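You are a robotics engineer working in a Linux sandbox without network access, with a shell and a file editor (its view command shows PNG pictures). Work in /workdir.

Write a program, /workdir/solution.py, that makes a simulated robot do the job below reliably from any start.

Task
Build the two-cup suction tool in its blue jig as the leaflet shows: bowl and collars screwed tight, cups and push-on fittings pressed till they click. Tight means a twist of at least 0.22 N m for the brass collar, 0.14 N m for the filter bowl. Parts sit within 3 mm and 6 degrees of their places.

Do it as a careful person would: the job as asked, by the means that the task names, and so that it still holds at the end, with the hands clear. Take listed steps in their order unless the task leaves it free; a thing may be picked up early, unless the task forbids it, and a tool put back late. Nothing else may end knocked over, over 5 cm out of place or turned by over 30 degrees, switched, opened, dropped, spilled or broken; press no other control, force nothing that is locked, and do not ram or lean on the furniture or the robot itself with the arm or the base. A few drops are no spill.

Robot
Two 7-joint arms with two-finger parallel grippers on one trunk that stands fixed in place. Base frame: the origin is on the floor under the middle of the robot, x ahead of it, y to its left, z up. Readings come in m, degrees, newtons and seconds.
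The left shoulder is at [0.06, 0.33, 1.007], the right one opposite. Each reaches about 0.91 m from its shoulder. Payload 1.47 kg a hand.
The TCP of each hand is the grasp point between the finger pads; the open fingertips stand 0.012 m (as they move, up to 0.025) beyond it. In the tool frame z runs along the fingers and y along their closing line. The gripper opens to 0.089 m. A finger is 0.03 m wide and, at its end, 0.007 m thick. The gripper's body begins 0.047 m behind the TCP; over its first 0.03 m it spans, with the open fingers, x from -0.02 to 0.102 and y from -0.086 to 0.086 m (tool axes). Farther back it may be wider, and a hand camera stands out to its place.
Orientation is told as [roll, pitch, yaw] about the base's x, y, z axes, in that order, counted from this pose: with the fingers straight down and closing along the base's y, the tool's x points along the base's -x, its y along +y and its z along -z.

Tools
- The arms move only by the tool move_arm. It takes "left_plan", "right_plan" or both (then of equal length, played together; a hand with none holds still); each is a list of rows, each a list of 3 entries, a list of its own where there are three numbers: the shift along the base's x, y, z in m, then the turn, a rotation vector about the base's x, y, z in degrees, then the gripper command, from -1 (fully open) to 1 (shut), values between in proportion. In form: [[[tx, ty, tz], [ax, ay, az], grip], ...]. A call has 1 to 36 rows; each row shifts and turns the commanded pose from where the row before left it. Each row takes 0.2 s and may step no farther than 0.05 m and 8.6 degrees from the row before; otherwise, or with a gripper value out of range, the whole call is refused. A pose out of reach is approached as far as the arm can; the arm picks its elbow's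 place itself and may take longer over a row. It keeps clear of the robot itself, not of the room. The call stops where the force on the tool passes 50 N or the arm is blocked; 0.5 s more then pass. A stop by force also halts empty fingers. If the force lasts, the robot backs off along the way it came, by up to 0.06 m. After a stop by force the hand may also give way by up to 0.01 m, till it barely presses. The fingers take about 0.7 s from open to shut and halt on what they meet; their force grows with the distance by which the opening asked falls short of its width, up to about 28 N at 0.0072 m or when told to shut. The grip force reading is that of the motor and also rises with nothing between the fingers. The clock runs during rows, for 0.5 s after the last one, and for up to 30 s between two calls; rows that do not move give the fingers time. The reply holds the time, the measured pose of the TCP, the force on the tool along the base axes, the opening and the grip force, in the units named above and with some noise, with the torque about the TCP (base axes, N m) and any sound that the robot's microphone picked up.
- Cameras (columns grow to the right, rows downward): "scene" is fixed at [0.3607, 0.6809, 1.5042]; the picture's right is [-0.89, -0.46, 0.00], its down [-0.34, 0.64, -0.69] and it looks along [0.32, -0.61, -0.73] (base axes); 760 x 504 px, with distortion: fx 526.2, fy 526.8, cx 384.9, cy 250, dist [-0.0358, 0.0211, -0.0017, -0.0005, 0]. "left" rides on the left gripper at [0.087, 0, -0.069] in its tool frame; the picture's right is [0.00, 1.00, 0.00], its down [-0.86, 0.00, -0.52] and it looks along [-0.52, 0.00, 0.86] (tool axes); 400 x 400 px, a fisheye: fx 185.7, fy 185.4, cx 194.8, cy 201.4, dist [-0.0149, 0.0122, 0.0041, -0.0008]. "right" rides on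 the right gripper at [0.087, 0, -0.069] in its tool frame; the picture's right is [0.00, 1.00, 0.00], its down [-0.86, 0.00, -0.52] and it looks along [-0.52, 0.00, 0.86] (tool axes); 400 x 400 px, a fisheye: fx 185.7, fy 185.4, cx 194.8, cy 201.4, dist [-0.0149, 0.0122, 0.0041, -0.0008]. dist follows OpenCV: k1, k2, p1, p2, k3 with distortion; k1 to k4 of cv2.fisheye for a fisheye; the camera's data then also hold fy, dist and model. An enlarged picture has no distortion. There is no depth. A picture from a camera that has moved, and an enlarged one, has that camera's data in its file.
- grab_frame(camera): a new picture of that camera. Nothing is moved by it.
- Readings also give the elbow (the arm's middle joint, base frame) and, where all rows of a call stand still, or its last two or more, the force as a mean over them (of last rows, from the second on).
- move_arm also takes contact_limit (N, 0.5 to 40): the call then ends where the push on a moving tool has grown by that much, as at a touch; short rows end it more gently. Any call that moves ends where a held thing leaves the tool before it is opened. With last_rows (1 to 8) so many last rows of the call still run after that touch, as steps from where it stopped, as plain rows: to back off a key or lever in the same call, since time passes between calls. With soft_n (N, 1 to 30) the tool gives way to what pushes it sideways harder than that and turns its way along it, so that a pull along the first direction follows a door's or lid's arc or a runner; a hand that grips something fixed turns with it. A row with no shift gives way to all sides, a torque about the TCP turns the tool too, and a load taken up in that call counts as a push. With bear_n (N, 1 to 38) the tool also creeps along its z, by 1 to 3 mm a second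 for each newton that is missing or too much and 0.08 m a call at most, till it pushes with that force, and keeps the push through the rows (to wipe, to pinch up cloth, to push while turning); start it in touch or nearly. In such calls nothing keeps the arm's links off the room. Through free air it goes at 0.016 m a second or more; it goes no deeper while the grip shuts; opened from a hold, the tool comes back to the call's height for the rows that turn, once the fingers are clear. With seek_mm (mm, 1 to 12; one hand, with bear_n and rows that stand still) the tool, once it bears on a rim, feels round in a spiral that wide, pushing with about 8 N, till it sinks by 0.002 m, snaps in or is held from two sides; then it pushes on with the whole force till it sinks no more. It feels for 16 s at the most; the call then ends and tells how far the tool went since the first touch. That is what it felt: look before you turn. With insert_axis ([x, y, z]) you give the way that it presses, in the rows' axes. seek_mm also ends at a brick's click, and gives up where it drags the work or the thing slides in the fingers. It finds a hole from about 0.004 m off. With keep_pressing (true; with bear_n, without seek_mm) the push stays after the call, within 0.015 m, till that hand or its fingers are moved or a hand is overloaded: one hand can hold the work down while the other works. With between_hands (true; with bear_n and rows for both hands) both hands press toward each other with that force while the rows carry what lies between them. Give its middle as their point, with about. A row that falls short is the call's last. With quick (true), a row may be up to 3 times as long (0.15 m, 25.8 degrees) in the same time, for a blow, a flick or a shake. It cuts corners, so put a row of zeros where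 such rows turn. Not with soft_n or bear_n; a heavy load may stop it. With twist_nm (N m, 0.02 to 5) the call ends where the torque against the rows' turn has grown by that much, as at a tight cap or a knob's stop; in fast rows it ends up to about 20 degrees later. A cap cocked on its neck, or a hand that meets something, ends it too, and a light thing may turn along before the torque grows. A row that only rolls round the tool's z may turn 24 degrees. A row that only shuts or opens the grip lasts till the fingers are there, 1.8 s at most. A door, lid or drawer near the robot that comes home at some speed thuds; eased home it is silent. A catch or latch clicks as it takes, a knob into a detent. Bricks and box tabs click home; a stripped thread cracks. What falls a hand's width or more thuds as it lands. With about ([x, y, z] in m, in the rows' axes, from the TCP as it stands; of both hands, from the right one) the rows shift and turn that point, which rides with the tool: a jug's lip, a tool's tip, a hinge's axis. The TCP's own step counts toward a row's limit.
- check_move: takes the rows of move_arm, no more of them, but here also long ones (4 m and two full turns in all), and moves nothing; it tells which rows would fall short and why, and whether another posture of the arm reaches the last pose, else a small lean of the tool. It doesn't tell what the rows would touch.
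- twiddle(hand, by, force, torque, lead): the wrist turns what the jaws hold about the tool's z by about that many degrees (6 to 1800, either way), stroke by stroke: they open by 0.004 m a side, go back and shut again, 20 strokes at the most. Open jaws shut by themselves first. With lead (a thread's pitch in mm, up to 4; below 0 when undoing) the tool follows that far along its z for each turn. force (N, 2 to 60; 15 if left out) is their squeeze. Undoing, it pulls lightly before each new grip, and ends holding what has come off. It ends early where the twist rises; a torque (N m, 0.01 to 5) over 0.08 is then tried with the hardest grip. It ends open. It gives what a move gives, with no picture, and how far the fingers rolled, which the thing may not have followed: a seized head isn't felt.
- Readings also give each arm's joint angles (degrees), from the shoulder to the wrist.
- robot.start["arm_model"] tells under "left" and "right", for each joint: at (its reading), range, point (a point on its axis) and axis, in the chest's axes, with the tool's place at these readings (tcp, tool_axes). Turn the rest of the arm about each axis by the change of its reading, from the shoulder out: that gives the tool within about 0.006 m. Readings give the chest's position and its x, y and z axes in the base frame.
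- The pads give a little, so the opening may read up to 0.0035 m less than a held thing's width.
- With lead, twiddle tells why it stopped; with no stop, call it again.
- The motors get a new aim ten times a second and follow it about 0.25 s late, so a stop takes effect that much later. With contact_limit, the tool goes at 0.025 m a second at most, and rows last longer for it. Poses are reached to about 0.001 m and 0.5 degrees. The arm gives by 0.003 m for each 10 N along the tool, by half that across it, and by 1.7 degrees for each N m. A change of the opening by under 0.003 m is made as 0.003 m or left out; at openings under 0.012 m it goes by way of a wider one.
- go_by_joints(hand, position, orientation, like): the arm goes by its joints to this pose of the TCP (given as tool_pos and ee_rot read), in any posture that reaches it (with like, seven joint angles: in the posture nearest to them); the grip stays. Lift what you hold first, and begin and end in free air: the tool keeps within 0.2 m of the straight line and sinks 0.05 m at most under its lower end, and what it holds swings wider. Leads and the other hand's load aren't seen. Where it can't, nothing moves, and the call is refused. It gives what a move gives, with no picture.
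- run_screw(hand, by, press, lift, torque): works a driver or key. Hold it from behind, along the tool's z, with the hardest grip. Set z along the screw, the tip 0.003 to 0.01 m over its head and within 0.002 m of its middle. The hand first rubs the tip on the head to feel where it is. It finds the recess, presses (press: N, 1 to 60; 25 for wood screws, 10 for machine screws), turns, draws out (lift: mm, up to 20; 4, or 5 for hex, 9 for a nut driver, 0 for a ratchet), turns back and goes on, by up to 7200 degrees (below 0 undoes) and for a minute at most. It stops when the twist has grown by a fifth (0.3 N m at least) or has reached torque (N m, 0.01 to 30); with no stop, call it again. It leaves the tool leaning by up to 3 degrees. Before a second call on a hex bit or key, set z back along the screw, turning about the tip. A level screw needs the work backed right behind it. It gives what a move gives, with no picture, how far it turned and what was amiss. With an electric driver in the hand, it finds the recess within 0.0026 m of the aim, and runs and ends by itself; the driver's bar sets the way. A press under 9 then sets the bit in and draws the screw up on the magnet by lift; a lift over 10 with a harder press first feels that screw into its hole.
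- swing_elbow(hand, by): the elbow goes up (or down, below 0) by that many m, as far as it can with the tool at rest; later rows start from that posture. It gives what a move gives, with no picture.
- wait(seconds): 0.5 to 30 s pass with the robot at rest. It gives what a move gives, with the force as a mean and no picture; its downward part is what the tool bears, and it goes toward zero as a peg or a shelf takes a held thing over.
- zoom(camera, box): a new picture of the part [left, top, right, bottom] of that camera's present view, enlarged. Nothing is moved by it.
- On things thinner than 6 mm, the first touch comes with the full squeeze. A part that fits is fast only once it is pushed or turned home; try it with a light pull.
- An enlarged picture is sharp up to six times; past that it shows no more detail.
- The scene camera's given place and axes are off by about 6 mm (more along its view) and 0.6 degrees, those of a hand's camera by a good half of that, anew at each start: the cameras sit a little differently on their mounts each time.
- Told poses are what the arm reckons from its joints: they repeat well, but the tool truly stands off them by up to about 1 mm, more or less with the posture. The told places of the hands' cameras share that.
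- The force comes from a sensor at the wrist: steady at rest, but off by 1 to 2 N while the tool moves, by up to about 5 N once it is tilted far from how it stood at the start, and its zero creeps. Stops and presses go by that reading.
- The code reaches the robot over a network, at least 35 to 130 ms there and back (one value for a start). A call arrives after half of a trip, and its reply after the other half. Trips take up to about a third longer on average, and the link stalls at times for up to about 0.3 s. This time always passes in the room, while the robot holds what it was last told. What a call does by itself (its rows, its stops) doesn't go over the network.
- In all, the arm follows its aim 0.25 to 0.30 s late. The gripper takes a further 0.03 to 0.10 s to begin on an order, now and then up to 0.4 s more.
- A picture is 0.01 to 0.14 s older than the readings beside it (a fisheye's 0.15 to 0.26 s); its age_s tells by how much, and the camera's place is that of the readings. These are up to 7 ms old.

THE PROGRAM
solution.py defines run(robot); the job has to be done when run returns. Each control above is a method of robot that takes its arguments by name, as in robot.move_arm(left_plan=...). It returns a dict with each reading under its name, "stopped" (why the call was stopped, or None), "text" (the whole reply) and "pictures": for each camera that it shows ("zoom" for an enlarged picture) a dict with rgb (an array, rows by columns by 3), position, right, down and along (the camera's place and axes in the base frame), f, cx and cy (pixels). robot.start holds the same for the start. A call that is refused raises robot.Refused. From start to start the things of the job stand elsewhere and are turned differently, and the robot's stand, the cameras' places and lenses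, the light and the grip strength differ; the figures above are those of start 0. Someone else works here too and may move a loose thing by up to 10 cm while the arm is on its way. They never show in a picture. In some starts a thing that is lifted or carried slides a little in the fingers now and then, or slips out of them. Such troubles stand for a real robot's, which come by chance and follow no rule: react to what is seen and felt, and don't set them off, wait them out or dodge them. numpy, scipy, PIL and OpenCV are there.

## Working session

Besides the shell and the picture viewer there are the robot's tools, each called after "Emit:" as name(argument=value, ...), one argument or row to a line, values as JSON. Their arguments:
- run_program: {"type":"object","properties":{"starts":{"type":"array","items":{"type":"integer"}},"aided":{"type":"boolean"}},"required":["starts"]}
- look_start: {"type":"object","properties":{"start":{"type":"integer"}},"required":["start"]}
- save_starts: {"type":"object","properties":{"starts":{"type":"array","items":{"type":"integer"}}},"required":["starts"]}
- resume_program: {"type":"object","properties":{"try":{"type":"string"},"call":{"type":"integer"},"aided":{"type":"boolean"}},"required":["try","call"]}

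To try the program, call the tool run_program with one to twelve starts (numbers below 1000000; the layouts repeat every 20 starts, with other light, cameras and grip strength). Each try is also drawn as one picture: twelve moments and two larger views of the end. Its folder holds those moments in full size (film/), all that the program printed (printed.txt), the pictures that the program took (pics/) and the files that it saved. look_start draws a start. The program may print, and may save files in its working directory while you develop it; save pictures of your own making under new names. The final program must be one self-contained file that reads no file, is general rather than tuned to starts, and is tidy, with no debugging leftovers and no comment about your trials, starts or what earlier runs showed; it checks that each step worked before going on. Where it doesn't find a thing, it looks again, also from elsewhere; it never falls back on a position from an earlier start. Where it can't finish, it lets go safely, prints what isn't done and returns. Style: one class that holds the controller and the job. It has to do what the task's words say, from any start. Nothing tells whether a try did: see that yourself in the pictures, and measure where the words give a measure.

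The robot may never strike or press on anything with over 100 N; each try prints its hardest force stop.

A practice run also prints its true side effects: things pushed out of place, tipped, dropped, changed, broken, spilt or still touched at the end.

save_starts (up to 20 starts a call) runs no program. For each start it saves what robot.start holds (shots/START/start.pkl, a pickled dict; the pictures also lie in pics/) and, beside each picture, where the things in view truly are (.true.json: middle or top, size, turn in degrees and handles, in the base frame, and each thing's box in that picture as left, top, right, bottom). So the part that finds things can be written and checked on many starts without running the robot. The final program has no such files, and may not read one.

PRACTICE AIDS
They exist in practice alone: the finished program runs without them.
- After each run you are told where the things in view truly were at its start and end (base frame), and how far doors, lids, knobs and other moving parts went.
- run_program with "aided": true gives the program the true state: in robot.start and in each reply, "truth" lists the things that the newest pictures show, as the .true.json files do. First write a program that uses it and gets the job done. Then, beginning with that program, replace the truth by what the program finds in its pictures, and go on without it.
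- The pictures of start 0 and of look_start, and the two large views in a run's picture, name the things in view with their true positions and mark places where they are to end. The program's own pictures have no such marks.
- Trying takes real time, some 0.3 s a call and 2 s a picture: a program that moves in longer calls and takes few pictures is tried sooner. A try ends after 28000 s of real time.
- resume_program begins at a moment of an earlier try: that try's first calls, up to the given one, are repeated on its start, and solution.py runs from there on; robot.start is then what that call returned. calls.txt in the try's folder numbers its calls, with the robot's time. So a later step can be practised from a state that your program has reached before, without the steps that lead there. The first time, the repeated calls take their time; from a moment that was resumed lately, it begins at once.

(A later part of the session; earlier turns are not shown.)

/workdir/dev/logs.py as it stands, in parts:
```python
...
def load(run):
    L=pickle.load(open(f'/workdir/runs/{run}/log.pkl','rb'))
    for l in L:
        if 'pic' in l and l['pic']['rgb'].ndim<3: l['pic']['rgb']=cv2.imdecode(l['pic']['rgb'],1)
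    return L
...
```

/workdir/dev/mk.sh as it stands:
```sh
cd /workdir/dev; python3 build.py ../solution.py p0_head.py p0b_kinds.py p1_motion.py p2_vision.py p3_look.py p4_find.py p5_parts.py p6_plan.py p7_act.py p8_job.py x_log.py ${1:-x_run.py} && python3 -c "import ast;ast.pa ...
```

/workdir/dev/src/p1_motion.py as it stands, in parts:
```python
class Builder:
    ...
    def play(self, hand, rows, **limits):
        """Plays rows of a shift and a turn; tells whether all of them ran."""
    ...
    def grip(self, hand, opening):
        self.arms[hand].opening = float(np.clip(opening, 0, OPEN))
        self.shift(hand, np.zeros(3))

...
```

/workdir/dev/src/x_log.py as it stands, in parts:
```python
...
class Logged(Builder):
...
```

```bash
cd /workdir; cat dev/src/p7_act.py dev/src/p8_job.py dev/src/x_log.py dev/src/x_run.py
```

```text
    # ---- handling: picking up, putting down, fitting, pressing and screwing

    def lower(self, hand, level, pace=0.0015):
        """Lets the tool down to a height or till it touches; tells whether it met nothing."""
        return self.shift(hand, min(level - self.pose(hand)[2], 0) * UP, pace, contact_limit=5)

    def rise(self, hand, height=HOVER):
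        if not self.line(hand, raised(self.pose(hand), height), 0.02):
            raise RuntimeError(f"the {hand} hand was stopped as it rose: {self.now['stopped']}")

    def bear(self, hand, force):
        """Shifts the tool as its give asks for, so that it presses straight down with a force."""
        axes = self.tool(hand)[1]
        self.shift(hand, axes @ ((self.felt(hand)[0] - force * UP) @ axes / STIFFNESS))

    def holding(self, hand):
        arm = self.arms[hand]
        return self.width(hand) > arm.opening + 0.0015 and self.now[hand + "_finger_force"] > 4

    def clasp(self, hand, kind, width):
        """Shuts the fingers on a part, and checks that they hold something of its width."""
        squeeze = KINDS[kind].squeeze
        self.grip(hand, width - squeeze)
        if not width - min(squeeze, 0.005) < self.width(hand) < width + 0.003:
            self.grip(hand, width + 0.012)
            raise RuntimeError(f"the fingers did not close on the {kind}")

    def pick(self, move):
        """Looks at a part from above its grasp and lifts it; tells whether it still lay as planned."""
        hand, part, planned = move.hand, move.part, copy(move.part)
        self.travel(hand, raised(move.pose, HOVER))
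        self.grip(hand, move.opening)
        part.weight = 0.0
        self.take_in(self.zoom(hand, self.square(middle(part), 0.06)))
        if not any(part is other for other in self.loose) or part.kind != planned.kind:
            return False
        alike = np.abs(part.axes[2]) @ np.abs(planned.axes[2]) > 0.9 and upright(part) == upright(planned)
        twist = 0.0
        if not (KINDS[part.kind].round and abs(part.axes[2, 2]) > 0.5):
            axis = np.abs(planned.axes.T @ attitude(move.pose)[:, 1]).argmax()
            twist = wrap(2 * (heading(part.axes[:, axis]) - heading(planned.axes[:, axis]))) / 2
        grasp = pinch(part, move.pose[3] + twist, move.pose[4], move.tipping)
        alike &= KINDS[part.kind].either_way or grasp.normal[2] * move.normal[2] >= -0.1 and abs(grasp.normal[2] - move.normal[2]) < 0.5
        if not alike or abs(twist) > 15 or not np.isfinite(self.crowding(grasp.pose, move.opening, [part])):
            return False
        self.line(hand, raised(grasp.pose, 0.05))
        self.line(hand, grasp.pose, 0.005, contact_limit=6)
        if self.pose(hand)[2] > grasp.pose[2] + 0.003:
            self.rise(hand)
            raise RuntimeError(f"the fingers met something on their way down to the {part.kind}")
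        self.clasp(hand, part.kind, grasp.width)
        self.arms[hand].load, move.normal = in_hand(part, *self.tool(hand)), grasp.normal
        self.loose = [other for other in self.loose if other is not part]
        self.rise(hand)
        return True

    def round_load(self, hand):
        """Points round the held part, with room for it to have slid."""
        return np.vstack([skin(s, 0.02) for s in solids_of(in_room(self.arms[hand].load, *self.tool(hand)), margin=0.005)])

    def check_load(self, hand, view):
        """Measures in a picture how the part sits in the fingers."""
        arm = self.arms[hand]
        if not self.holding(hand):
            raise RuntimeError(f"the {arm.load.kind} has left the fingers")
        body, axes = in_room(arm.load, *view.tool), view.tool[1]
        pivot = middle(body)

        def where(edge, change):
            return pixels(view, moved(edge.points, change, pivot, axes))

        edge = self.edges(view, solids_of(body, "look"))
        start = self.search(edge, where, np.array([(x, y, 0, 0, 0, 0) for x, y in product(range(-4, 5), (-1, 0, 1))]))
        change, share = self.fit([edge], where, [3, 1.5, 0.3, 0, 1, 0], start, (3, 2, 2, 1.5))
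        body = shifted(body, change, pivot, axes)
        self.note("load", body.kind, change, share)
        arm.load = Record(kind=body.kind, position=(body.position - view.tool[0]) @ axes, axes=axes.T @ body.axes)

    def check_bar(self, hand, view):
        """Measures in a picture where the bar is as this hand sees it."""
        load, parts = self.arms[hand].load, self.mounted()
        solids = solids_of(self.jig, "look") + [s for part in parts for s in solids_of(part, "look")]
        others = placed(STAND, self.jig.position, self.jig.axes)
        others += [] if load is None else solids_of(in_room(load, *view.tool), margin=0.001)

        def where(edge, change):
            return pixels(view, moved(edge.points, change, self.jig.position))

        edge = self.edges(view, solids, others)
        start = self.search(edge, where, np.pad(grid(4, 0.8, 2), ((0, 0), (0, 4))))
        change, share = self.fit([edge], where, [3, 3, 0.2, 0, 0, 0], start, (3, 2, 2, 1.5))
        self.note("bar", len(edge.points), change, share)
        if share > 0.4:
            self.jig = shifted(self.jig, change * (1, 1, 0, 0, 0, 0), self.jig.position)

    def put_down(self, hand, normal, point, yaw):
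        """Sets the held part on a point of the table."""
        arm = self.arms[hand]
        self.travel(hand, raised(setting(arm.load, normal, point, [yaw])[0], HOVER))
        self.check_load(hand, self.zoom(hand, self.round_load(hand)))
        pose = setting(arm.load, normal, point, [yaw])[0]
        self.line(hand, raised(pose, 0.04))
        if self.line(hand, raised(pose, 0.004), 0.005, contact_limit=5):
            self.lower(hand, pose[2] - 0.004, 0.001)
        if self.pose(hand)[2] > pose[2] + 0.006:
            self.rise(hand)
            raise RuntimeError(f"something is in the way where the {arm.load.kind} is to be put down")
        part = in_room(arm.load, *self.tool(hand))
        part.weight = 0.0
        self.let_go(hand, 0.014)
        self.loose.append(part)
        self.rise(hand)
        return part

    def let_go(self, hand, spare):
        self.grip(hand, self.width(hand) + spare)
        self.arms[hand].load = None

    def sight(self, hand, site, above):
        """Looks at a site's pin and the held part together, from a pose backed off from the pin."""
        load, axes = self.arms[hand].load, attitude(above)
        pin = drum(7, (-6, 0))
        pin.centre += self.on_bar(site, site.entry if site.kind != "bowl" else 0.009).position
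        marks = skin(pin, 0.007)
        for back, up in ((0.03, 0.01), (0.045, 0.01), (0.06, 0.01), (0.08, 0.01), (0.06, 0.04), (0.03, 0.06), (0, 0.06)):
            pose = raised(above, up) - np.append(back * axes[:, 2], (0, 0))
            blocked = hidden(marks, pose[:3] + axes @ CAMERA_AT, solids_of(in_room(load, pose[:3], axes), margin=0.002))
            if (not blocked.any() or back > 0.07 or up > 0.01) and self.clearance(pose[None], self.outline(hand))[0] > 0.008:
                if self.travel(hand, pose, must=False):
                    break
        else:
            raise RuntimeError(f"the {hand} arm cannot bring the {site.kind} over its place")
        view = self.zoom(hand, np.vstack([self.round_load(hand), self.square(pin.centre, 0.018)]))
        self.check_load(hand, view)
        self.check_bar(hand, view)

    def aim(self, hand, point):
        """Brings the middle of the held part over a point, at its present height."""
        for _ in range(3):
            miss = (point - middle(in_room(self.arms[hand].load, *self.tool(hand)))) * (1, 1, 0)
            if np.linalg.norm(miss) < 0.0002:
                break
            self.shift(hand, miss)

    def sink(self, hand, level, entry):
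        """Lowers a held part over a pin, giving way sideways where it rubs; tells how much is left."""
        stalls = 0
        while stalls < 3:
            before = self.pose(hand)[2]
            stages = ((entry - 0.004, 0.0012), (level + 0.003, 0.005), (level - 0.002, 0.0012))
            free = all(self.lower(hand, stop, pace) for stop, pace in stages if stop < before)
            if not self.holding(hand):
                raise RuntimeError("the part has left the fingers")
            force = self.felt(hand, 0.5)[0]
            self.note("sink", free, (self.pose(hand)[2] - level) / MM, force)
            if free or self.pose(hand)[2] < level + 0.001:
                break
            stalls = stalls + 1 if self.pose(hand)[2] > before - 0.001 else 0
            self.shift(hand, force / (4000, 4000, 3300) - 0.0005 * UP)
        return self.pose(hand)[2] - level

    def fit_on(self, move, site):
        """Lets the held part down on its pin and leaves it there."""
        hand, arm, yaw = move.hand, self.arms[move.hand], move.goal.pose[3]
        clear = site.entry - site.rest + 0.003

        def goal():
            return setting(arm.load, move.normal, self.on_bar(site, site.rest).position, [yaw])[0]

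        self.sight(hand, site, raised(goal(), clear))
        self.travel(hand, raised(goal(), clear))
        self.tare(hand)
        self.heard = ""
        for offset in PECKS:
            self.aim(hand, self.on_bar(site, 0).position + offset)
            left = self.sink(hand, goal()[2] + move.goal.drop, goal()[2] + clear - 0.003)
            if left < max(0.0035, clear - move.goal.drop - 0.025):
                break
            self.shift(hand, (goal()[2] + clear - self.pose(hand)[2]) * UP, 0.005)
        else:
            raise RuntimeError(f"the {site.kind} does not go over its pin")
        self.bear(hand, 0)
        self.let_go(hand, 0.012)
        site.foot = site.rest
        self.rise(hand, max(HOVER, clear + 0.01))

    def come_down(self, hand, site, pose, opening):
        """Brings the open fingers over a mounted part, corrected by a look at it; tells the new pose."""
        self.travel(hand, raised(pose, HOVER))
        self.grip(hand, opening)
        before = self.on_bar(site, site.foot)
        self.check_bar(hand, self.zoom(hand, self.square(middle(before), 0.04)))
        pose = pose + np.append(self.on_bar(site, site.foot).position - before.position, (0, 0))
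        self.line(hand, raised(pose, 0.03))
        self.tare(hand)
        return pose

    def press(self, site):
        """Presses a push fit with the fingertips till it clicks."""
        push = self.push(site)
        if push is None:
            raise RuntimeError(f"no hand can press the {site.kind}")
        hand, pose = push.hand, self.come_down(push.hand, site, push.pose, site.tips)
        if self.line(hand, raised(pose, 0.004), 0.005, contact_limit=5):
            self.lower(hand, pose[2] - 0.006)
        self.note("touch", (self.pose(hand)[2] - pose[2]) / MM, self.felt(hand)[0])
        for force in (8, 12, 16, 20, 24, 28, 32, 36, 39, 42, 44, 46, 46, 46):
            if "snap" in self.heard or "click" in self.heard or self.pose(hand)[2] < pose[2] - 0.008:
                break
            self.bear(hand, force)
            self.note("press", force, (self.pose(hand)[2] - pose[2]) / MM, self.felt(hand)[0], self.heard)
        self.bear(hand, 0)
        self.rise(hand)
        if "snap" not in self.heard and "click" not in self.heard:
            raise RuntimeError(f"the {site.kind} did not click")
        site.foot = site.seat

    def screw(self, site):
        """Turns a threaded part down, stroke by stroke, till it takes the twist."""
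        stroke = self.stroke(site)
        if stroke is None:
            raise RuntimeError(f"no hand can turn the {site.kind}")
        hand, width, first, last = stroke.hand, stroke.grasp.width, stroke.poses[0, 3], stroke.poses[-1, 3]
        self.come_down(hand, site, stroke.poses[0], width + 0.012)
        axis, turned = self.on_bar(site, 0).position, 0.0
        run = 360 * (site.rest - site.seat) / PITCH

        def poses(yaws, foot):
            return setting(stroke.grasp.held, UP, axis + np.outer(foot, UP), yaws)

        def twist():
            force, torque = self.felt(hand, 0.5)
            return torque[2] + np.cross(self.tool(hand)[0] - axis, force)[2]

        if not self.line(hand, poses([first], site.foot)[0], 0.005, contact_limit=6):
            self.rise(hand)
            raise RuntimeError(f"the fingers met something on their way down to the {site.kind}")
        while turned < run + 1500:
            self.tare(hand)
            self.clasp(hand, site.kind, width)
            yaw, torque = first, 0.0
            while yaw > last + 1 and torque < site.twist:
                axis[:2] += self.felt(hand)[0, :2] / 9000
                pace = 2.5 if torque > 0.08 else 4 if turned > run - 300 else 8
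                yaws = np.arange(yaw, last - 0.1, -pace)[:2 if torque > 0.08 else None]
                if len(yaws) < 2:
                    break
                feet = np.maximum(site.foot - (yaw - yaws) / 360 * PITCH, site.seat) - 0.0005
                self.move(hand, poses(yaws[1:], feet[1:]), settle=0, **({} if torque > 0.08 else {"twist_nm": 0.13}))
                stopped = self.now["stopped"]
                torque, now = twist(), self.pose(hand)[3]
                turned, site.foot = turned + yaw - now, max(site.foot - (yaw - now) / 360 * PITCH, site.seat)
                yaw = now
                self.note("turn", turned, torque, self.felt(hand)[0], stopped and stopped[:60], self.heard)
            self.grip(hand, width + 0.012)
            if torque >= site.twist:
                break
            yaws = between(np.append(np.zeros(3), (yaw, 0)), np.append(np.zeros(3), (first, 0)), swing=8.3)[:, 3]
            self.move(hand, poses(yaws, np.full(len(yaws), site.foot)))
        self.rise(hand)
        if torque < site.twist:
            raise RuntimeError(f"the {site.kind} does not come tight")
        site.foot = site.seat

    # ---- the job

    def get_bearings(self):
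        """Finds the jig, the leaflet and the table's edge, and how both hand cameras sit."""
        for hand in HANDS:
            self.park(hand)
        stances = (("left", 0.70, 0.06), ("right", 0.70, 0.0), ("left", 0.62, 0.28), ("right", 0.62, -0.2))
        for hand, x, y in stances:
            point = np.array([x, y, self.table.z])
            if self.look_down(hand, point, 0.46):
                overview = self.zoom(hand, self.square(point, 0.42))
                self.jig = self.jig or self.find_jig(overview)
                self.leaflet = self.jig and self.find_leaflet(overview)
                if self.leaflet:
                    break
        if self.jig is None:
            raise RuntimeError("the jig is not to be seen")
        self.table.front = self.find_front(overview)
        self.table.sides = self.jig.position[1] + np.array([-0.66, 0.66])
        for hand in sorted(HANDS, key=lambda hand: hand != overview.hand):
            if not (self.calibrate(hand, self.bar_views(hand)) or self.calibrate(hand, self.bar_views(hand))):
                raise RuntimeError(f"the {hand} camera does not show the bar well enough")
            if hand == overview.hand:
                self.table.front = self.find_front(self.corrected(overview, self.arms[hand].eye))
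                self.leaflet = self.find_leaflet(overview)
            self.survey(hand)

    def look_at(self, point, height=0.36, half=0.17, hands=None, bearings=(150, 180, 210)):
        """Takes in the table round a point from above, with the nearer hand if it can."""
        for hand in hands or sorted(HANDS, key=lambda hand: np.linalg.norm(point - self.arms[hand].shoulder)):
            if self.arms[hand].load is None and self.look_down(hand, point, height, bearings):
                self.take_in(self.zoom(hand, self.square(point, half)))
                return

    def survey(self, hand, offset=0.0, bearings=(150, 180, 210)):
        """Takes in a hand's half of the table."""
        side = 1 if hand == "left" else -1
        for x, y in ((0.09, 0.13), (0.09, 0.42), (-0.14, 0.42), (-0.14, 0.14)):
            point = self.jig.position + (x, side * (y + offset), -BAR_TOP)
            self.look_at(point, hands=[hand], bearings=bearings)

    def choose(self, sites):
        """A loose part for one of a step's open sites, and that site."""
        wanted = [site for site in sites if site.foot is None]
        parts = sorted((part for part in self.loose if part.kind == wanted[0].kind), key=lambda part: -part.weight)
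        parts = sorted(parts[:len(wanted)], key=lambda part: -(part.position @ self.jig.axes[:, 1]))
        if len(parts) == len(wanted):
            pairs = list(zip(parts, wanted))
        else:
            pairs = list(product(parts, wanted))
        return sorted(pairs, key=lambda pair: np.linalg.norm(pair[0].position - self.on_bar(pair[1], 0).position))

    def hunt(self, kind, near):
        """Looks for a part, first round where it last was and then all over the table."""
        looks = [lambda: self.look_at(near * (1, 1, 0) + self.table.z * UP)] if near is not None else []
        for offset, bearings in ((0, (150, 180, 210)), (-0.12, (60, 90, 270, 300)), (0.08, (30, 330))):
            looks += [lambda hand=hand, how=(offset, bearings): self.survey(hand, *how) for hand in HANDS]
        for look in looks:
            look()
            if any(part.kind == kind for part in self.loose):
                return
        raise RuntimeError(f"no loose {kind} is to be seen")

    def advance(self, sites):
        """Does the next thing that a step of the leaflet needs."""
        for site in sites:
            if site.foot is not None and not site.done:
                if site.twist:
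                    self.screw(site)
                elif site.tips is not None:
                    self.press(site)
                site.done = True
                return
        pairs = self.choose(sites)
        if not pairs:
            self.hunt(sites[0].kind, self.last_seen)
            return
        for part, site in pairs:
            move = self.next_move(part, site)
            if move:
                break
        else:
            raise RuntimeError(f"no hand can take the {site.kind}")
        self.last_seen = middle(part)
        self.note("move", move.hand, part.kind, move.pose, move.goal.pose, move.cost)
        if not self.pick(move):
            return
        if hasattr(move.goal, "result"):
            self.put_down(move.hand, move.normal, middle(move.goal.result) * (1, 1, 0) + self.table.z * UP, move.goal.pose[3])
        else:
            self.fit_on(move, site)

    def build(self):
        self.last_seen = None
        self.get_bearings()
        for sites in self.steps:
            for _ in range(12):
                if all(site.done for site in sites):
                    break
                self.advance(sites)
        for hand in HANDS:
            self.park(hand)


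import pickle, traceback, time as _time
np.set_printoptions(precision=3, suppress=True, linewidth=200)
NAMES={'guide bush':'bush','stem spring':'spring','stem sleeve':'sleeve','filter element':'filter','brass collar':'collar','bellows cup':'cup','filter bowl':'bowl','vacuum sensor':'sensor','vacuum ejector':'ejector','bronze silencer':'silencer'}
class Logged(Builder):
    def __init__(self, robot):
        self.log = []; self.truth = robot.start.get('truth'); self.notes = open('notes.txt', 'w'); self.states = {}
        outer = self
        class Proxy:
            start = robot.start; Refused = robot.Refused
            def __getattr__(s, name):
                def f(**k):
                    r = getattr(robot, name)(**k)
                    if r.get('pictures'): outer.truth = r.get('truth')
                    outer.calls += 1
                    if r.get('stopped') and not any(w in r['stopped'] for w in ('torque grew', 'push')): outer.note('STOP', r['stopped'][:150])
                    h = [l for l in r['text'].splitlines() if 'heard' in l]
                    if h: outer.note('HEARD', h)
                    return r
                return f
        self.calls = 0
        super().__init__(Proxy())
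    def note(self, *a):
        print(self.calls, round(self.now['time']), *[round(x, 3) if isinstance(x, float) else x for x in a], file=self.notes, flush=True)
    def state(self):
        return pickle.dumps({k: getattr(self, k, None) for k in ('arms', 'table', 'jig', 'leaflet', 'loose', 'steps', 'last_seen', 'heard')})
    def view(self, hand, picture):
        pic = dict(picture); pic['rgb'] = cv2.imencode('.png', pic['rgb'])[1]
        tag = [f.name for f in traceback.extract_stack() if f.name not in ('view', 'zoom')][-1]
        lens = {h: self.arms[h].lens for h in HANDS}
        for h in HANDS: self.arms[h].lens = lens[h] and {k: v for k, v in lens[h].items() if k in ('f', 'cx', 'cy')}
        self.log.append(dict(tag=tag, hand=hand, pic=pic, tool=self.tool(hand), width=self.width(hand), truth=self.truth,
                             q=self.now[hand + '_joint angles'], call=self.calls, state=self.state(), time=self.now['time']))
        return super().view(hand, picture)
    def take_in(self, view):
        super().take_in(view)
        T = [t for t in self.truth or [] if t['name'] in NAMES]
        for p in self.loose:
            if p.weight and T and getattr(p, 'told', None) is not p.position:
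                p.told = p.position
                t = min(T, key=lambda t: np.linalg.norm(middle(p) - t['centre'])); e = (middle(p) - t['centre']) / MM
                if np.linalg.norm(e) > 3.5 or NAMES[t['name']] != p.kind: self.note('MISFIND', len(self.log) - 1, p.kind, t['name'], e, p.quality, p.weight)
    def advance(self, sites):
        self.states[self.calls] = self.state(); self.note('advance', sites[0].kind, len(self.loose))
        return super().advance(sites)
    def save(self):
        pickle.dump(self.log, open('log.pkl', 'wb')); pickle.dump(self.states, open('states.pkl', 'wb'))

def run(robot):
    b = Logged(robot)
    try: b.build()
    except Exception as e:
        b.note(traceback.format_exc()); print('FAILED', b.calls, repr(e)[:150])
    b.save()
```

```bash
cd /workdir; cat dev/vt.py dev/logs.py dev/t11.py
```

```text
import pickle,numpy as np,time,types,sys,json
from logs import *
np.set_printoptions(precision=2,suppress=True,linewidth=170)
exec(''.join(open('/workdir/dev/src/'+n).read() for n in ('p0_head.py','p0b_kinds.py','p1_motion.py','p2_vision.py','p3_look.py','p4_find.py','p5_parts.py','p6_plan.py')))
def builder(s=0):
    return Builder(types.SimpleNamespace(start=pickle.load(open(f'/workdir/shots/{s%20}/start.pkl','rb'))))
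def mkview(b,l):
    b.tool=lambda h:l['tool']; b.width=lambda h:l['width']
    v=b.view(l['hand'],l['pic']); v.rgb=l['pic']['rgb']; v.log=l; return v
def draw(v,places,k=2,col=(0,255,0),im=None,gam=0.7):
    if im is None: im=cv2.resize(np.clip((v.rgb/255.)**gam*260,0,255).astype(np.uint8),None,fx=k,fy=k,interpolation=cv2.INTER_CUBIC)
    for p in places.reshape(-1,2):
        x,y=((p+0.5)*k-0.5).round().astype(int)
        if 0<=x<im.shape[1] and 0<=y<im.shape[0]: im[y,x]=col
    return im
def rect(v,o,u,w,ur,wr,k,grid=10):
    U,V=np.meshgrid(np.arange(ur[0]*k,ur[1]*k)/k,np.arange(wr[0]*k,wr[1]*k)/k)
    P=o+U[...,None]*np.array(u)/1000+V[...,None]*np.array(w)/1000
    im=cv2.remap(v.rgb,pixels(v,P).astype(np.float32),None,cv2.INTER_CUBIC); im=np.clip((im/255.)**0.7*270,0,255).astype(np.uint8); ov=im.copy()
    for a in range(int(np.ceil(ur[0]/grid))*grid,int(ur[1]),grid):
        x=int((a-ur[0])*k); cv2.line(ov,(x,0),(x,im.shape[0]),(0,255,0),1)
        for o_ in (im,ov): cv2.putText(o_,str(a),(x+1,10),0,0.35,(255,255,0),1)
    for a in range(int(np.ceil(wr[0]/grid))*grid,int(wr[1]),grid):
        y=int((a-wr[0])*k); cv2.line(ov,(0,y),(im.shape[1],y),(0,255,0),1)
        for o_ in (im,ov): cv2.putText(o_,str(a),(1,y-1),0,0.35,(255,255,0),1)
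    return cv2.addWeighted(im,0.8,ov,0.2,0)
RUNS={0:'016',1:'016',2:'015',3:'016',4:'016',6:'016',8:'016',9:'016',12:'016',15:'016',17:'016'}
def survey(s): return load(f'{RUNS[s]}_start{s}')
def barpos(L):
    p=np.array([t for l in L for t in l['truth'] if t['name']=='tool bar'][0]['centre']); p[2]=0.806; return p
def dimedges(b,v,make,d0,pos,axes,others=()):
    """edge samples with their derivative by the dims"""
    base=placed(make(d0),pos,axes); out=[]
    var=[placed(make(d0+0.01*e),pos,axes) for e in np.eye(len(d0))]
    P=[];N=[];D=[]
    for i,s in enumerate(base):
        e=b.edges(v,[s],[*(base if s.paint!='inner' else []),*others])
        if not len(e.points): continue
        loc=(e.points-s.centre)@s.axes/np.maximum(s.half,1e-9)
        P.append(e.points);N.append(e.normals); D.append(np.stack([(w[i].centre+(loc*w[i].half)@w[i].axes.T-e.points)/0.01 for w in var],-1))
    return Record(view=v,points=np.vstack(P),normals=np.vstack(N),D=np.vstack(D))

NAMES={'guide bush':'bush','stem spring':'spring','stem sleeve':'sleeve','filter element':'filter','brass collar':'collar','bellows cup':'cup','filter bowl':'bowl','vacuum sensor':'sensor','vacuum ejector':'ejector','bronze silencer':'silencer'}
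def truebody(t):
    k=NAMES[t['name']]; c=np.array(t['centre'])
    if t['tilt']>45: ax=turn([0,0,t['yaw']+90])@turn([90,0,0])
    else: ax=turn([0,0,t['yaw']])
    return Record(kind=k,position=c-ax[:,2]*KINDS[k].height/2,axes=ax)
def ready(s):
    """builder with calibrated eyes, and the log"""
    L=survey(s); b=builder(s); c=pickle.load(open('/workdir/dev/cal.pkl','rb'))[s]
    for h in HANDS: b.arms[h].eye=c[h][0]; b.jig=b.arms[h].jig=c[h][1]
    return b,L
import pickle,cv2,numpy as np,glob,sys
def load(run):
    L=pickle.load(open(f'/workdir/runs/{run}/log.pkl','rb'))
    for l in L:
        if 'pic' in l and l['pic']['rgb'].ndim<3: l['pic']['rgb']=cv2.imdecode(l['pic']['rgb'],1)
    return L
def tile(ims,cols):
    h=max(i.shape[0] for i in ims); w=max(i.shape[1] for i in ims)
    M=np.zeros((h*((len(ims)+cols-1)//cols),w*cols,3),np.uint8)
    for i,im in enumerate(ims): M[i//cols*h:i//cols*h+im.shape[0],i%cols*w:i%cols*w+im.shape[1]]=im
    return M
def show(ims,cols,out='/workdir/dev/m.png'): cv2.imwrite(out,tile(ims,cols)[...,::-1])
from vt import *
leaf=pickle.load(open('leaf.pkl','rb'))
for s in map(int,sys.argv[1:]):
    b,L=ready(s); b.leaflet,b.table.front=leaf[s]; b.table.sides=(b.jig.position[1]-0.66,1)
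    b.loose=list({(x['name'],tuple(x['centre'])):truebody(x) for l in L for x in l['truth'] if x['name'] in NAMES}.values())
    print('== start',s,b.jig.position)
    for sites in b.steps:
        for site in sites:
            P=sorted([p for p in b.loose if p.kind==site.kind],key=lambda p:-p.position[1]); part=P[0]; out=site.kind.ljust(8)
            for k in range(4):
                t=time.time(); m=b.next_move(part,site)
                if m is None: out+=' NONE'; break
                out+=f' | {m.hand[0]} {m.pose[:2].round(2)} {m.pose[3]:.0f}/{m.pose[4]:.0f} > {m.goal.pose[:2].round(2)} {m.goal.pose[3]:.0f}/{m.goal.pose[4]:.0f} c{m.cost:.1f} {time.time()-t:.0f}s'
                b.loose=[p for p in b.loose if p is not part]
                if hasattr(m.goal,'result'): part=m.goal.result; b.loose.append(part)
                else: out+=f' d{m.goal.drop*1000:.0f}'; break
            site.foot=site.rest
            if site.twist: o=b.stroke(site); out+=' || NOSTROKE' if not o else f' || {o.hand[0]} {o.poses[0,3]:.0f}..{o.poses[-1,3]:.0f}/{o.poses[0,4]:.0f}'
            if site.tips is not None: o=b.push(site); out+=' || NOPUSH' if not o else f' || {o.hand[0]} {o.pose[3]:.0f}/{o.pose[4]:.0f} c{o.cost:.1f}'
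            site.foot=site.seat; print(out)
```

```bash
cd /workdir; grep -v " turn " runs/017_start0/notes.txt | cut -c1-170 | head -90; grep " turn " runs/017_start0/notes.txt | cut -c1-130 | head -30; grep " turn " runs/017_start0/notes.txt | cut -c1-130 | tail -30
```

```text
25 41 MISFIND 9 sleeve bellows cup [ 23.712 -32.626   0.   ] 0.758 0.354
66 100 advance filter 15
66 100 move left filter [  0.704   0.413   0.775 165.      0.   ] [  0.68    0.149   0.85  135.      0.   ] 0.189
80 125 load filter [ 0.131 -0.173 -0.029  0.    -0.262  0.   ] 0.718
80 125 bar 645 [0.198 1.857 0.015 0.    0.    0.   ] 0.955
88 133 STOP stopped in row 2 (left hand): the force on the tool changed by as much as was asked; the commanded pose now lies on the row's line, as far along as th
89 135 sink False 11.926 [ 0.4  0.2 -0.5]
94 140 sink True 0.126 [-0.8  0.   2.4]
97 144 advance filter 14
97 144 advance bowl 14
97 144 move left bowl [  0.572  -0.129   0.77  211.372  45.   ] [  0.495  -0.081   0.776 220.    -45.   ] 1.849
108 162 load bowl [-0.394  0.235 -0.648  0.     0.146  0.   ] 0.854
111 165 STOP stopped in row 8 (left hand): the force on the tool changed by as much as was asked; the commanded pose now lies on the row's line, as far along as th
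113 170 advance bowl 14
113 170 move left bowl [  0.487  -0.089   0.789 264.871   0.   ] [  0.68    0.151   0.862 270.     -0.   ] 0.028
124 186 load bowl [-0.259  0.649 -0.486  0.     0.157  0.   ] 0.86
124 186 bar 359 [ 0.381  0.7   -0.026  0.     0.     0.   ] 0.83
134 199 sink True 0.087 [-0.1  0.3  2.7]
137 202 advance bowl 13
141 208 bar 777 [-0.525 -0.333  0.09   0.     0.     0.   ] 0.898
540 681 advance sensor 13
540 681 move left sensor [  0.543   0.381   0.771  26.643 -30.   ] [ 0.495 -0.162  0.768 60.    60.   ] 4.015
551 702 load sensor [ 0.173 -0.089 -1.088  0.     0.147  0.   ] 0.909
554 705 STOP stopped in row 9 (left hand): the force on the tool changed by as much as was asked; the commanded pose now lies on the row's line, as far along as th
556 711 advance sensor 13
556 711 move left sensor [  0.485  -0.18    0.783 209.767  10.   ] [  0.679   0.091   0.851 210.     10.   ] 0.139
567 731 load sensor [-0.755  0.276 -0.17   0.     0.168  0.   ] 0.908
567 731 bar 349 [-0.146 -0.357  0.009  0.     0.     0.   ] 0.891
577 742 sink True -0.164 [-1.    -0.3    3.401]
580 745 advance sensor 12
584 748 bar 868 [0.089 0.385 0.049 0.    0.    0.   ] 0.897
588 753 STOP stopped in row 7 (left hand): the force on the tool changed by as much as was asked; the commanded pose now lies on the row's line, as far along as th
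588 755 touch -0.982 [-0.5  0.1  1. ]
589 756 press 8 -1.082 [-1.     0.     3.299] 
590 756 press 12 -1.082 [-1.399 -0.2    6.7  ] 
591 757 press 16 -0.882 [-2.099  0.5    9.7  ] 
592 758 press 20 -0.982 [-2.399  0.4   12.499] 
593 759 press 24 -1.782 [-3.198  0.899 16.199] 
594 760 press 28 -1.782 [-4.397  0.498 21.3  ] 
595 760 HEARD ['heard: snap']
595 761 press 32 -2.282 [-7.499  0.799 24.801] heard: snap
597 763 advance ejector 12
597 763 move left ejector [ 0.53   0.014  0.769 46.355 45.   ] [  0.489   0.03    0.77  100.    -45.   ] 2.367
608 785 load ejector [ 0.632 -0.238  0.326  0.    -1.217  0.   ] 0.712
611 789 STOP stopped in row 8 (left hand): the force on the tool changed by as much as was asked; the commanded pose now lies on the row's line, as far along as th
613 794 advance ejector 12
613 794 move left ejector [  0.486   0.048   0.773 100.042  10.   ] [ 0.68   0.033  0.84  89.97  10.   ] 0.388
617 798 MISFIND 39 sleeve vacuum ejector [  2.177 -27.728  -5.   ] 0.347 0.233
624 809 load ejector [-0.449 -0.494  0.201  0.     0.404  0.   ] 0.891
624 809 bar 348 [1.143 1.997 0.092 0.    0.    0.   ] 0.799
634 820 sink True -0.382 [-0.701  0.401  3.1  ]
637 824 advance ejector 12
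641 828 bar 615 [-0.276 -1.162 -0.049  0.     0.     0.   ] 0.767
645 833 STOP stopped in row 7 (left hand): the force on the tool changed by as much as was asked; the commanded pose now lies on the row's line, as far along as th
645 835 touch -0.956 [-0.104  0.203  0.899]
646 836 press 8 -0.956 [-0.404  0.203  2.899] 
647 837 press 12 -1.056 [-2.604  1.003  6.999] 
648 837 press 16 -1.056 [-2.003  1.303  8.998] 
649 838 press 20 -1.156 [-3.003  1.203 13.598] 
650 839 press 24 -1.156 [-3.703  1.303 15.898] 
651 840 press 28 -1.356 [-5.503  1.703 20.098] 
652 841 press 32 -1.356 [-5.702  1.902 23.597] 
653 841 HEARD ['heard: snap']
653 842 press 36 -2.356 [-8.903  3.803 27.898] heard: snap
655 844 advance silencer 12
655 844 Traceback (most recent call last):
  File "solution.py", line 1686, in run
    try: b.build()
         ~~~~~~~^^
  File "solution.py", line 1632, in build
    self.advance(sites)
    ~~~~~~~~~~~~^^^^^^^
  File "solution.py", line 1680, in advance
    return super().advance(sites)
           ~~~~~~~~~~~~~~~^^^^^^^
  File "solution.py", line 1615, in advance
    raise RuntimeError(f"no hand can take the {site.kind}")
RuntimeError: no hand can take the silencer

148 220 turn 136.399 0.03 [-3.166 -1.186  2.801] None 
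154 234 turn 272.399 -0.03 [ 0.976 -0.488  0.099] None 
160 247 turn 408.199 -0.03 [ 0.122  0.087 -0.101] None 
166 261 turn 543.899 0.0 [ 1.372 -0.489  2.9  ] None 
172 275 turn 679.7 0.0 [1.814 0.212 0.399] None 
178 288 turn 815.6 0.02 [ 0.204 -0.217  0.5  ] None 
184 301 turn 951.4 -0.039 [0.835 0.696 0.301] None 
190 314 turn 1065.0 -0.12 [0.897 0.163 0.1  ] stopped in row 16 (left hand): the torque grew by the amount 
192 317 turn 1067.0 -0.16 [0.007 0.667 0.3  ] stopped in row 2 (left hand): the torque grew by the amount  
194 319 turn 1069.2 -0.18 [0.317 0.47  0.4  ] stopped in row 3 (left hand): the torque grew by the amount  
196 321 turn 1070.6 -0.17 [0.223 0.372 0.3  ] stopped in row 2 (left hand): the torque grew by the amount  
198 323 turn 1071.7 -0.15 [0.029 0.373 0.3  ] stopped in row 2 (left hand): the torque grew by the amount  
200 325 turn 1073.1 -0.18 [0.135 0.575 0.   ] stopped in row 2 (left hand): the torque grew by the amount  
202 327 turn 1074.5 -0.2 [0.042 0.577 0.   ] stopped in row 2 (left hand): the torque grew by the amount  
204 329 turn 1075.4 -0.23 [0.247 0.477 0.3  ] stopped in row 2 (left hand): the torque grew by the amount  
206 331 turn 1076.8 -0.21 [0.653 0.279 0.2  ] stopped in row 2 (left hand): the torque grew by the amount  
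208 333 turn 1078.2 -0.2 [0.66 0.98 0.4 ] stopped in row 2 (left hand): the torque grew by the amount  
210 335 turn 1079.1 -0.21 [0.165 0.68  0.1  ] stopped in row 2 (left hand): the torque grew by the amount  
212 337 turn 1080.4 -0.2 [0.571 1.181 0.201] stopped in row 2 (left hand): the torque grew by the amount  
214 339 turn 1082.2 -0.21 [0.079 0.982 0.3  ] stopped in row 2 (left hand): the torque grew by the amount  
216 341 turn 1083.4 -0.14 [1.285 1.582 0.6  ] stopped in row 2 (left hand): the torque grew by the amount  
218 343 turn 1084.1 -0.14 [-0.312 -0.118  0.1  ] stopped in row 2 (left hand): the torque grew by the amount  
220 346 turn 1084.6 -0.119 [1.191 0.582 0.   ] stopped in row 1 (left hand): the torque grew by the amount  
222 348 turn 1085.1 -0.1 [-0.207  0.383  0.1  ] stopped in row 1 (left hand): the torque grew by the amount  
224 350 turn 1085.9 -0.24 [0.197 0.883 0.3  ] stopped in row 1 (left hand): the torque grew by the amount  
226 352 turn 1086.7 -0.19 [-0.099  0.583  0.5  ] stopped in row 1 (left hand): the torque grew by the amount  
228 354 turn 1087.7 -0.2 [0.606 0.483 0.5  ] stopped in row 1 (left hand): the torque grew by the amount  
234 364 turn 1088.9 -0.04 [-0.105 -0.694 -0.002] stopped in row 2 (left hand): the torque grew by the amount  
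236 366 turn 1090.0 -0.251 [-0.911  0.214  0.298] stopped in row 2 (left hand): the torque grew by the amount  
238 368 turn 1090.9 -0.198 [ 1.085 -0.979  0.097] stopped in row 2 (left hand): the torque grew by the amount  
476 612 turn 1210.805 -0.235 [1.063 1.    0.096] stopped in row 2 (left hand): the torque grew by the amount  
478 614 turn 1212.003 -0.206 [-0.026  1.701  0.494] stopped in row 2 (left hand): the torque grew by the amount  
480 616 turn 1213.204 -0.223 [1.384 0.601 0.195] stopped in row 2 (left hand): the torque grew by the amount  
482 618 turn 1214.106 -0.224 [0.592 1.501 0.493] stopped in row 2 (left hand): the torque grew by the amount  
484 620 turn 1215.205 -0.21 [1.602 1.201 0.194] stopped in row 2 (left hand): the torque grew by the amount  
486 622 turn 1216.305 -0.233 [1.011 1.001 0.394] stopped in row 2 (left hand): the torque grew by the amount  
488 624 turn 1217.305 -0.156 [2.22  1.401 0.494] stopped in row 2 (left hand): the torque grew by the amount  
490 626 turn 1218.107 -0.242 [1.027 1.501 0.593] stopped in row 2 (left hand): the torque grew by the amount  
492 628 turn 1219.009 -0.13 [1.535 1.2   0.294] stopped in row 2 (left hand): the torque grew by the amount  
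494 630 turn 1220.107 -0.21 [1.444 1.099 0.293] stopped in row 2 (left hand): the torque grew by the amount  
496 632 turn 1221.109 -0.14 [1.753 0.498 0.194] stopped in row 1 (left hand): the torque grew by the amount  
498 634 turn 1221.808 -0.182 [2.459 1.598 0.495] stopped in row 1 (left hand): the torque grew by the amount  
500 636 turn 1222.611 -0.217 [1.666 1.297 0.394] stopped in row 1 (left hand): the torque grew by the amount  
502 638 turn 1223.214 -0.073 [2.471 0.796 0.195] stopped in row 1 (left hand): the torque grew by the amount  
504 640 turn 1223.713 -0.152 [2.175 1.395 0.296] stopped in row 1 (left hand): the torque grew by the amount  
506 642 turn 1224.613 -0.154 [2.083 0.894 0.696] stopped in row 1 (left hand): the torque grew by the amount  
512 652 turn 1226.309 0.01 [ 0.88   4.806 -0.068] stopped in row 2 (left hand): the torque grew by the amount  
514 654 turn 1227.015 -0.005 [ 5.135  2.251 -0.856] stopped in row 2 (left hand): the torque grew by the amount  
516 656 turn 1228.015 -0.116 [ 3.407  4.373 -0.765] stopped in row 2 (left hand): the torque grew by the amount  
518 658 turn 1229.017 -0.101 [ 3.278  4.895 -0.561] stopped in row 2 (left hand): the torque grew by the amount  
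520 660 turn 1230.023 -0.059 [ 3.35   4.613 -0.762] stopped in row 2 (left hand): the torque grew by the amount  
522 662 turn 1231.221 -0.122 [ 3.629  4.516 -0.676] stopped in row 2 (left hand): the torque grew by the amount  
524 664 turn 1232.116 -0.024 [ 4.083  4.342 -0.503] stopped in row 2 (left hand): the torque grew by the amount  
526 666 turn 1232.922 -0.025 [ 3.737  3.873 -1.005] stopped in row 2 (left hand): the torque grew by the amount  
528 668 turn 1233.927 -0.063 [ 2.701  3.985 -0.919] stopped in row 2 (left hand): the torque grew by the amount  
530 670 turn 1234.834 -0.062 [ 3.859  3.808 -0.711] stopped in row 2 (left hand): the torque grew by the amount  
532 672 turn 1235.53 -0.037 [ 2.9    3.649 -0.815] stopped in row 2 (left hand): the torque grew by the amount  
534 674 turn 1236.128 -0.017 [ 3.534  3.897 -1.129] stopped in row 2 (left hand): the torque grew by the amount  
536 676 turn 1236.63 0.124 [ 3.566  3.854 -0.715] stopped in row 2 (left hand): the torque grew by the amount  
538 678 turn 1239.51 0.48 [ -7.179 -13.494   1.769] None 
```

```bash
cd /workdir; ls runs/017_start0 runs/017_start0/pics | head -30; sed -n 180,196p runs/017_start0/calls.txt | cut -c1-260; cat dev/build.py; tail -30 runs/009_start0/printed.txt | cut -c1-200
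```

```text
runs/017_start0:
calls.txt
film
film.png
log.pkl
notes.txt
pics
printed.txt
solution.py
states.pkl

runs/017_start0/pics:
000_left.json
000_left.png
000_right.json
000_right.png
000_scene.json
000_scene.png
006_left.json
006_left.png
007_zoom.json
007_zoom.png
012_zoom.json
012_zoom.png
013_zoom.json
013_zoom.png
016_zoom.json
016_zoom.png
018_zoom.json
018_zoom.png
180 293.8 s move_arm
181 294.9 s wait
182 295.9 s move_arm
183 299.9 s move_arm
184 301.1 s wait
185 302.1 s move_arm
186 306.3 s move_arm
187 307.4 s wait
188 309.2 s move_arm
189 313.4 s move_arm
190 314.4 s wait
191 315.4 s move_arm
192 316.6 s wait
193 317.6 s move_arm
194 318.7 s wait
195 319.6 s move_arm
196 320.8 s wait
import sys
src=''.join(open(f'/workdir/dev/src/{n}').read() if '/' not in n else open(n).read() for n in sys.argv[2:])
open(sys.argv[1],'w').write(src)
ready t 270.8 p [0.681, 0.2157, 0.9002] r [-0.1, 0.2, -90.1] F [0.0, 0.2, 0.0] M [-0.03, 0.0, 0.0] w 0.0633 0.2 stop None | []
shut t 272.6 p [0.6806, 0.2157, 0.9002] r [0.0, 0.2, -90.1] F [-0.8, 0.2, 0.0] M [-0.02, -0.02, 0.02] w 0.0416 28.3 stop None | []
turn t 274.1 p [0.6804, 0.2157, 0.9001] r [-0.1, 0.1, -119.8] F [-0.4, 0.6, 0.2] M [-0.04, 0.0, 0.01] w 0.0416 27.3 stop None | []
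turn t 275.9 p [0.6804, 0.2159, 0.9] r [0.0, 0.1, -149.7] F [-0.8, 0.9, -0.2] M [-0.28, -0.09, 0.02] w 0.0416 27.9 stop None | []
turn t 277.9 p [0.6797, 0.2163, 0.8996] r [-0.1, -0.1, 179.9] F [-2.4, 2.1, 0.0] M [-0.16, 0.07, 0.03] w 0.0416 27.8 stop None | []
turn t 279.3 p [0.6797, 0.2162, 0.8995] r [-0.1, 0.0, 150.0] F [-2.3, 2.3, 0.2] M [-0.14, 0.13, -0.02] w 0.0416 28.0 stop None | []
turn t 280.8 p [0.6799, 0.2159, 0.8994] r [-0.1, -0.2, 120.1] F [-3.3, 2.2, 0.0] M [-0.1, 0.25, 0.04] w 0.0416 27.3 stop None | []
turn t 282.2 p [0.6804, 0.2161, 0.8992] r [0.1, 0.0, 90.0] F [-2.1, 2.4, 0.0] M [-0.01, 0.03, 0.02] w 0.0416 27.2 stop None | []
turn t 283.7 p [0.6804, 0.2161, 0.899] r [-0.1, 0.0, 60.1] F [-0.2, 0.9, -0.1] M [0.06, 0.03, 0.02] w 0.0416 27.8 stop None | []
turn t 285.5 p [0.6806, 0.2159, 0.8989] r [-0.2, 0.1, 30.2] F [0.3, 0.0, -0.1] M [-0.1, 0.0, 0.0] w 0.0416 28.0 stop None | []
      [0.68, 0.215, 0.878] 83.0 0
ready t 295.1 p [0.6802, 0.2153, 0.9003] r [-0.2, -0.2, -90.3] F [0.2, 0.3, -0.4] M [-0.04, 0.01, 0.0] w 0.0539 0.0 stop None | []
shut t 296.7 p [0.6805, 0.2154, 0.9004] r [-0.3, -0.2, -90.3] F [-2.2, -0.6, 0.2] M [-0.04, 0.08, 0.01] w 0.0416 27.7 stop None | []
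turn t 298.1 p [0.6804, 0.2153, 0.9003] r [-0.4, -0.2, -120.1] F [-2.5, -0.7, 0.2] M [-0.02, 0.1, 0.01] w 0.0416 27.9 stop None | []
turn t 299.6 p [0.6803, 0.2154, 0.9002] r [-0.3, -0.2, -150.1] F [-1.2, -0.3, -0.1] M [-0.06, 0.0, 0.02] w 0.0416 27.6 stop None | []
turn t 301.4 p [0.6803, 0.2156, 0.9] r [-0.1, -0.4, 179.6] F [-2.1, -0.5, 0.0] M [0.02, 0.13, -0.03] w 0.0416 27.9 stop None | []
turn t 303.1 p [0.6798, 0.2158, 0.8999] r [0.0, -0.1, 151.8] F [-0.4, 0.1, -0.1] M [-0.12, 0.07, -0.15] w 0.0416 28.2 stop stopped in row 4 (left hand): the torque grew by the amount asked; the comman
      [0.68, 0.215, 0.878] -35.0 0
  more t 304.0 p [0.6798, 0.2158, 0.8999] r [0.0, -0.1, 150.4] F [-0.1, -0.3, -0.2] M [0.0, 0.03, 0.21] w 0.0416 27.7 stop None | []
  more t 304.9 p [0.6798, 0.2158, 0.8999] r [0.0, -0.1, 148.5] F [0.1, -0.3, 0.0] M [0.03, 0.02, 0.26] w 0.0416 27.6 stop None | []
  more t 305.7 p [0.6798, 0.2159, 0.8999] r [0.0, -0.1, 146.4] F [0.4, -0.1, -0.1] M [0.06, 0.01, 0.31] w 0.0416 27.7 stop None | []
  more t 306.6 p [0.6798, 0.2159, 0.8999] r [0.0, -0.1, 144.6] F [0.2, 0.2, -0.2] M [-0.05, 0.06, 0.36] w 0.0416 27.7 stop None | []
      [0.68, 0.215, 0.878] -42.0 0
      [0.68, 0.215, 0.878] -42.0 0
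roll t 310.1 p [0.6802, 0.2148, 0.97] r [0.0, -0.1, -156.1] F [0.1, 0.2, -0.2] M [-0.02, 0.01, 0.0] w 0.0567 0.0 stop None | []
roll t 311.6 p [0.6803, 0.215, 0.9692] r [0.0, -0.1, 143.6] F [0.1, 0.4, -0.1] M [-0.05, 0.02, -0.01] w 0.0567 0.1 stop None | []
roll t 312.8 p [0.6812, 0.2154, 0.97] r [-0.1, -0.2, -156.0] F [0.4, 0.4, -0.2] M [-0.04, 0.05, 0.0] w 0.0567 0.1 stop None | []
```

```bash
cd /workdir/dev; cat > src/x_res.py <<'E'

def resumed(robot, run, call):
    s = int(run.split('start')[1])
    start = dict(robot.start)
    start.setdefault('arm_model', pickle.load(open(f'/workdir/shots/{s % 20}/start.pkl', 'rb'))['arm_model'])
    class R:
        Refused = robot.Refused
        def __getattr__(self, n): return getattr(robot, n)
    r = R(); r.start = start
    b = Logged(r); b.calls = call
    states = pickle.load(open(f'/workdir/runs/{run}/states.pkl', 'rb'))
    vars(b).update(pickle.loads(states[max(k for k in states if k <= call)]))
    return b
E
cat > src/x_e1.py <<'E'
def run(robot):
    b = resumed(robot, '017_start0', 188); h = 'left'
    b.arms[h].opening = 0.025
    def show(t):
        r = b.now; print(t, round(r['time'], 1), r['left_ee_rot'], r['left_force'], r['left_moment'], r['left_width'], r['left_finger_force'], [l for l in r['text'].splitlines() if 'heard' in l])
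    show('start')
    b.play(h, [(np.zeros(3), np.array([0, 0, -8.]))] * 12); show('96')
    for i in range(40):
        b.play(h, [(np.zeros(3), np.array([0, 0, -3.]))]); show(i)
        if 'crack' in b.heard: break
    b.grip(h, 0.05); show('open')
E
sed -i 's/\${1:-x_run.py}/x_res.py ${1:-x_run.py}/' mk.sh; sh mk.sh x_e1.py
```

```text
1706 ../solution.py
```

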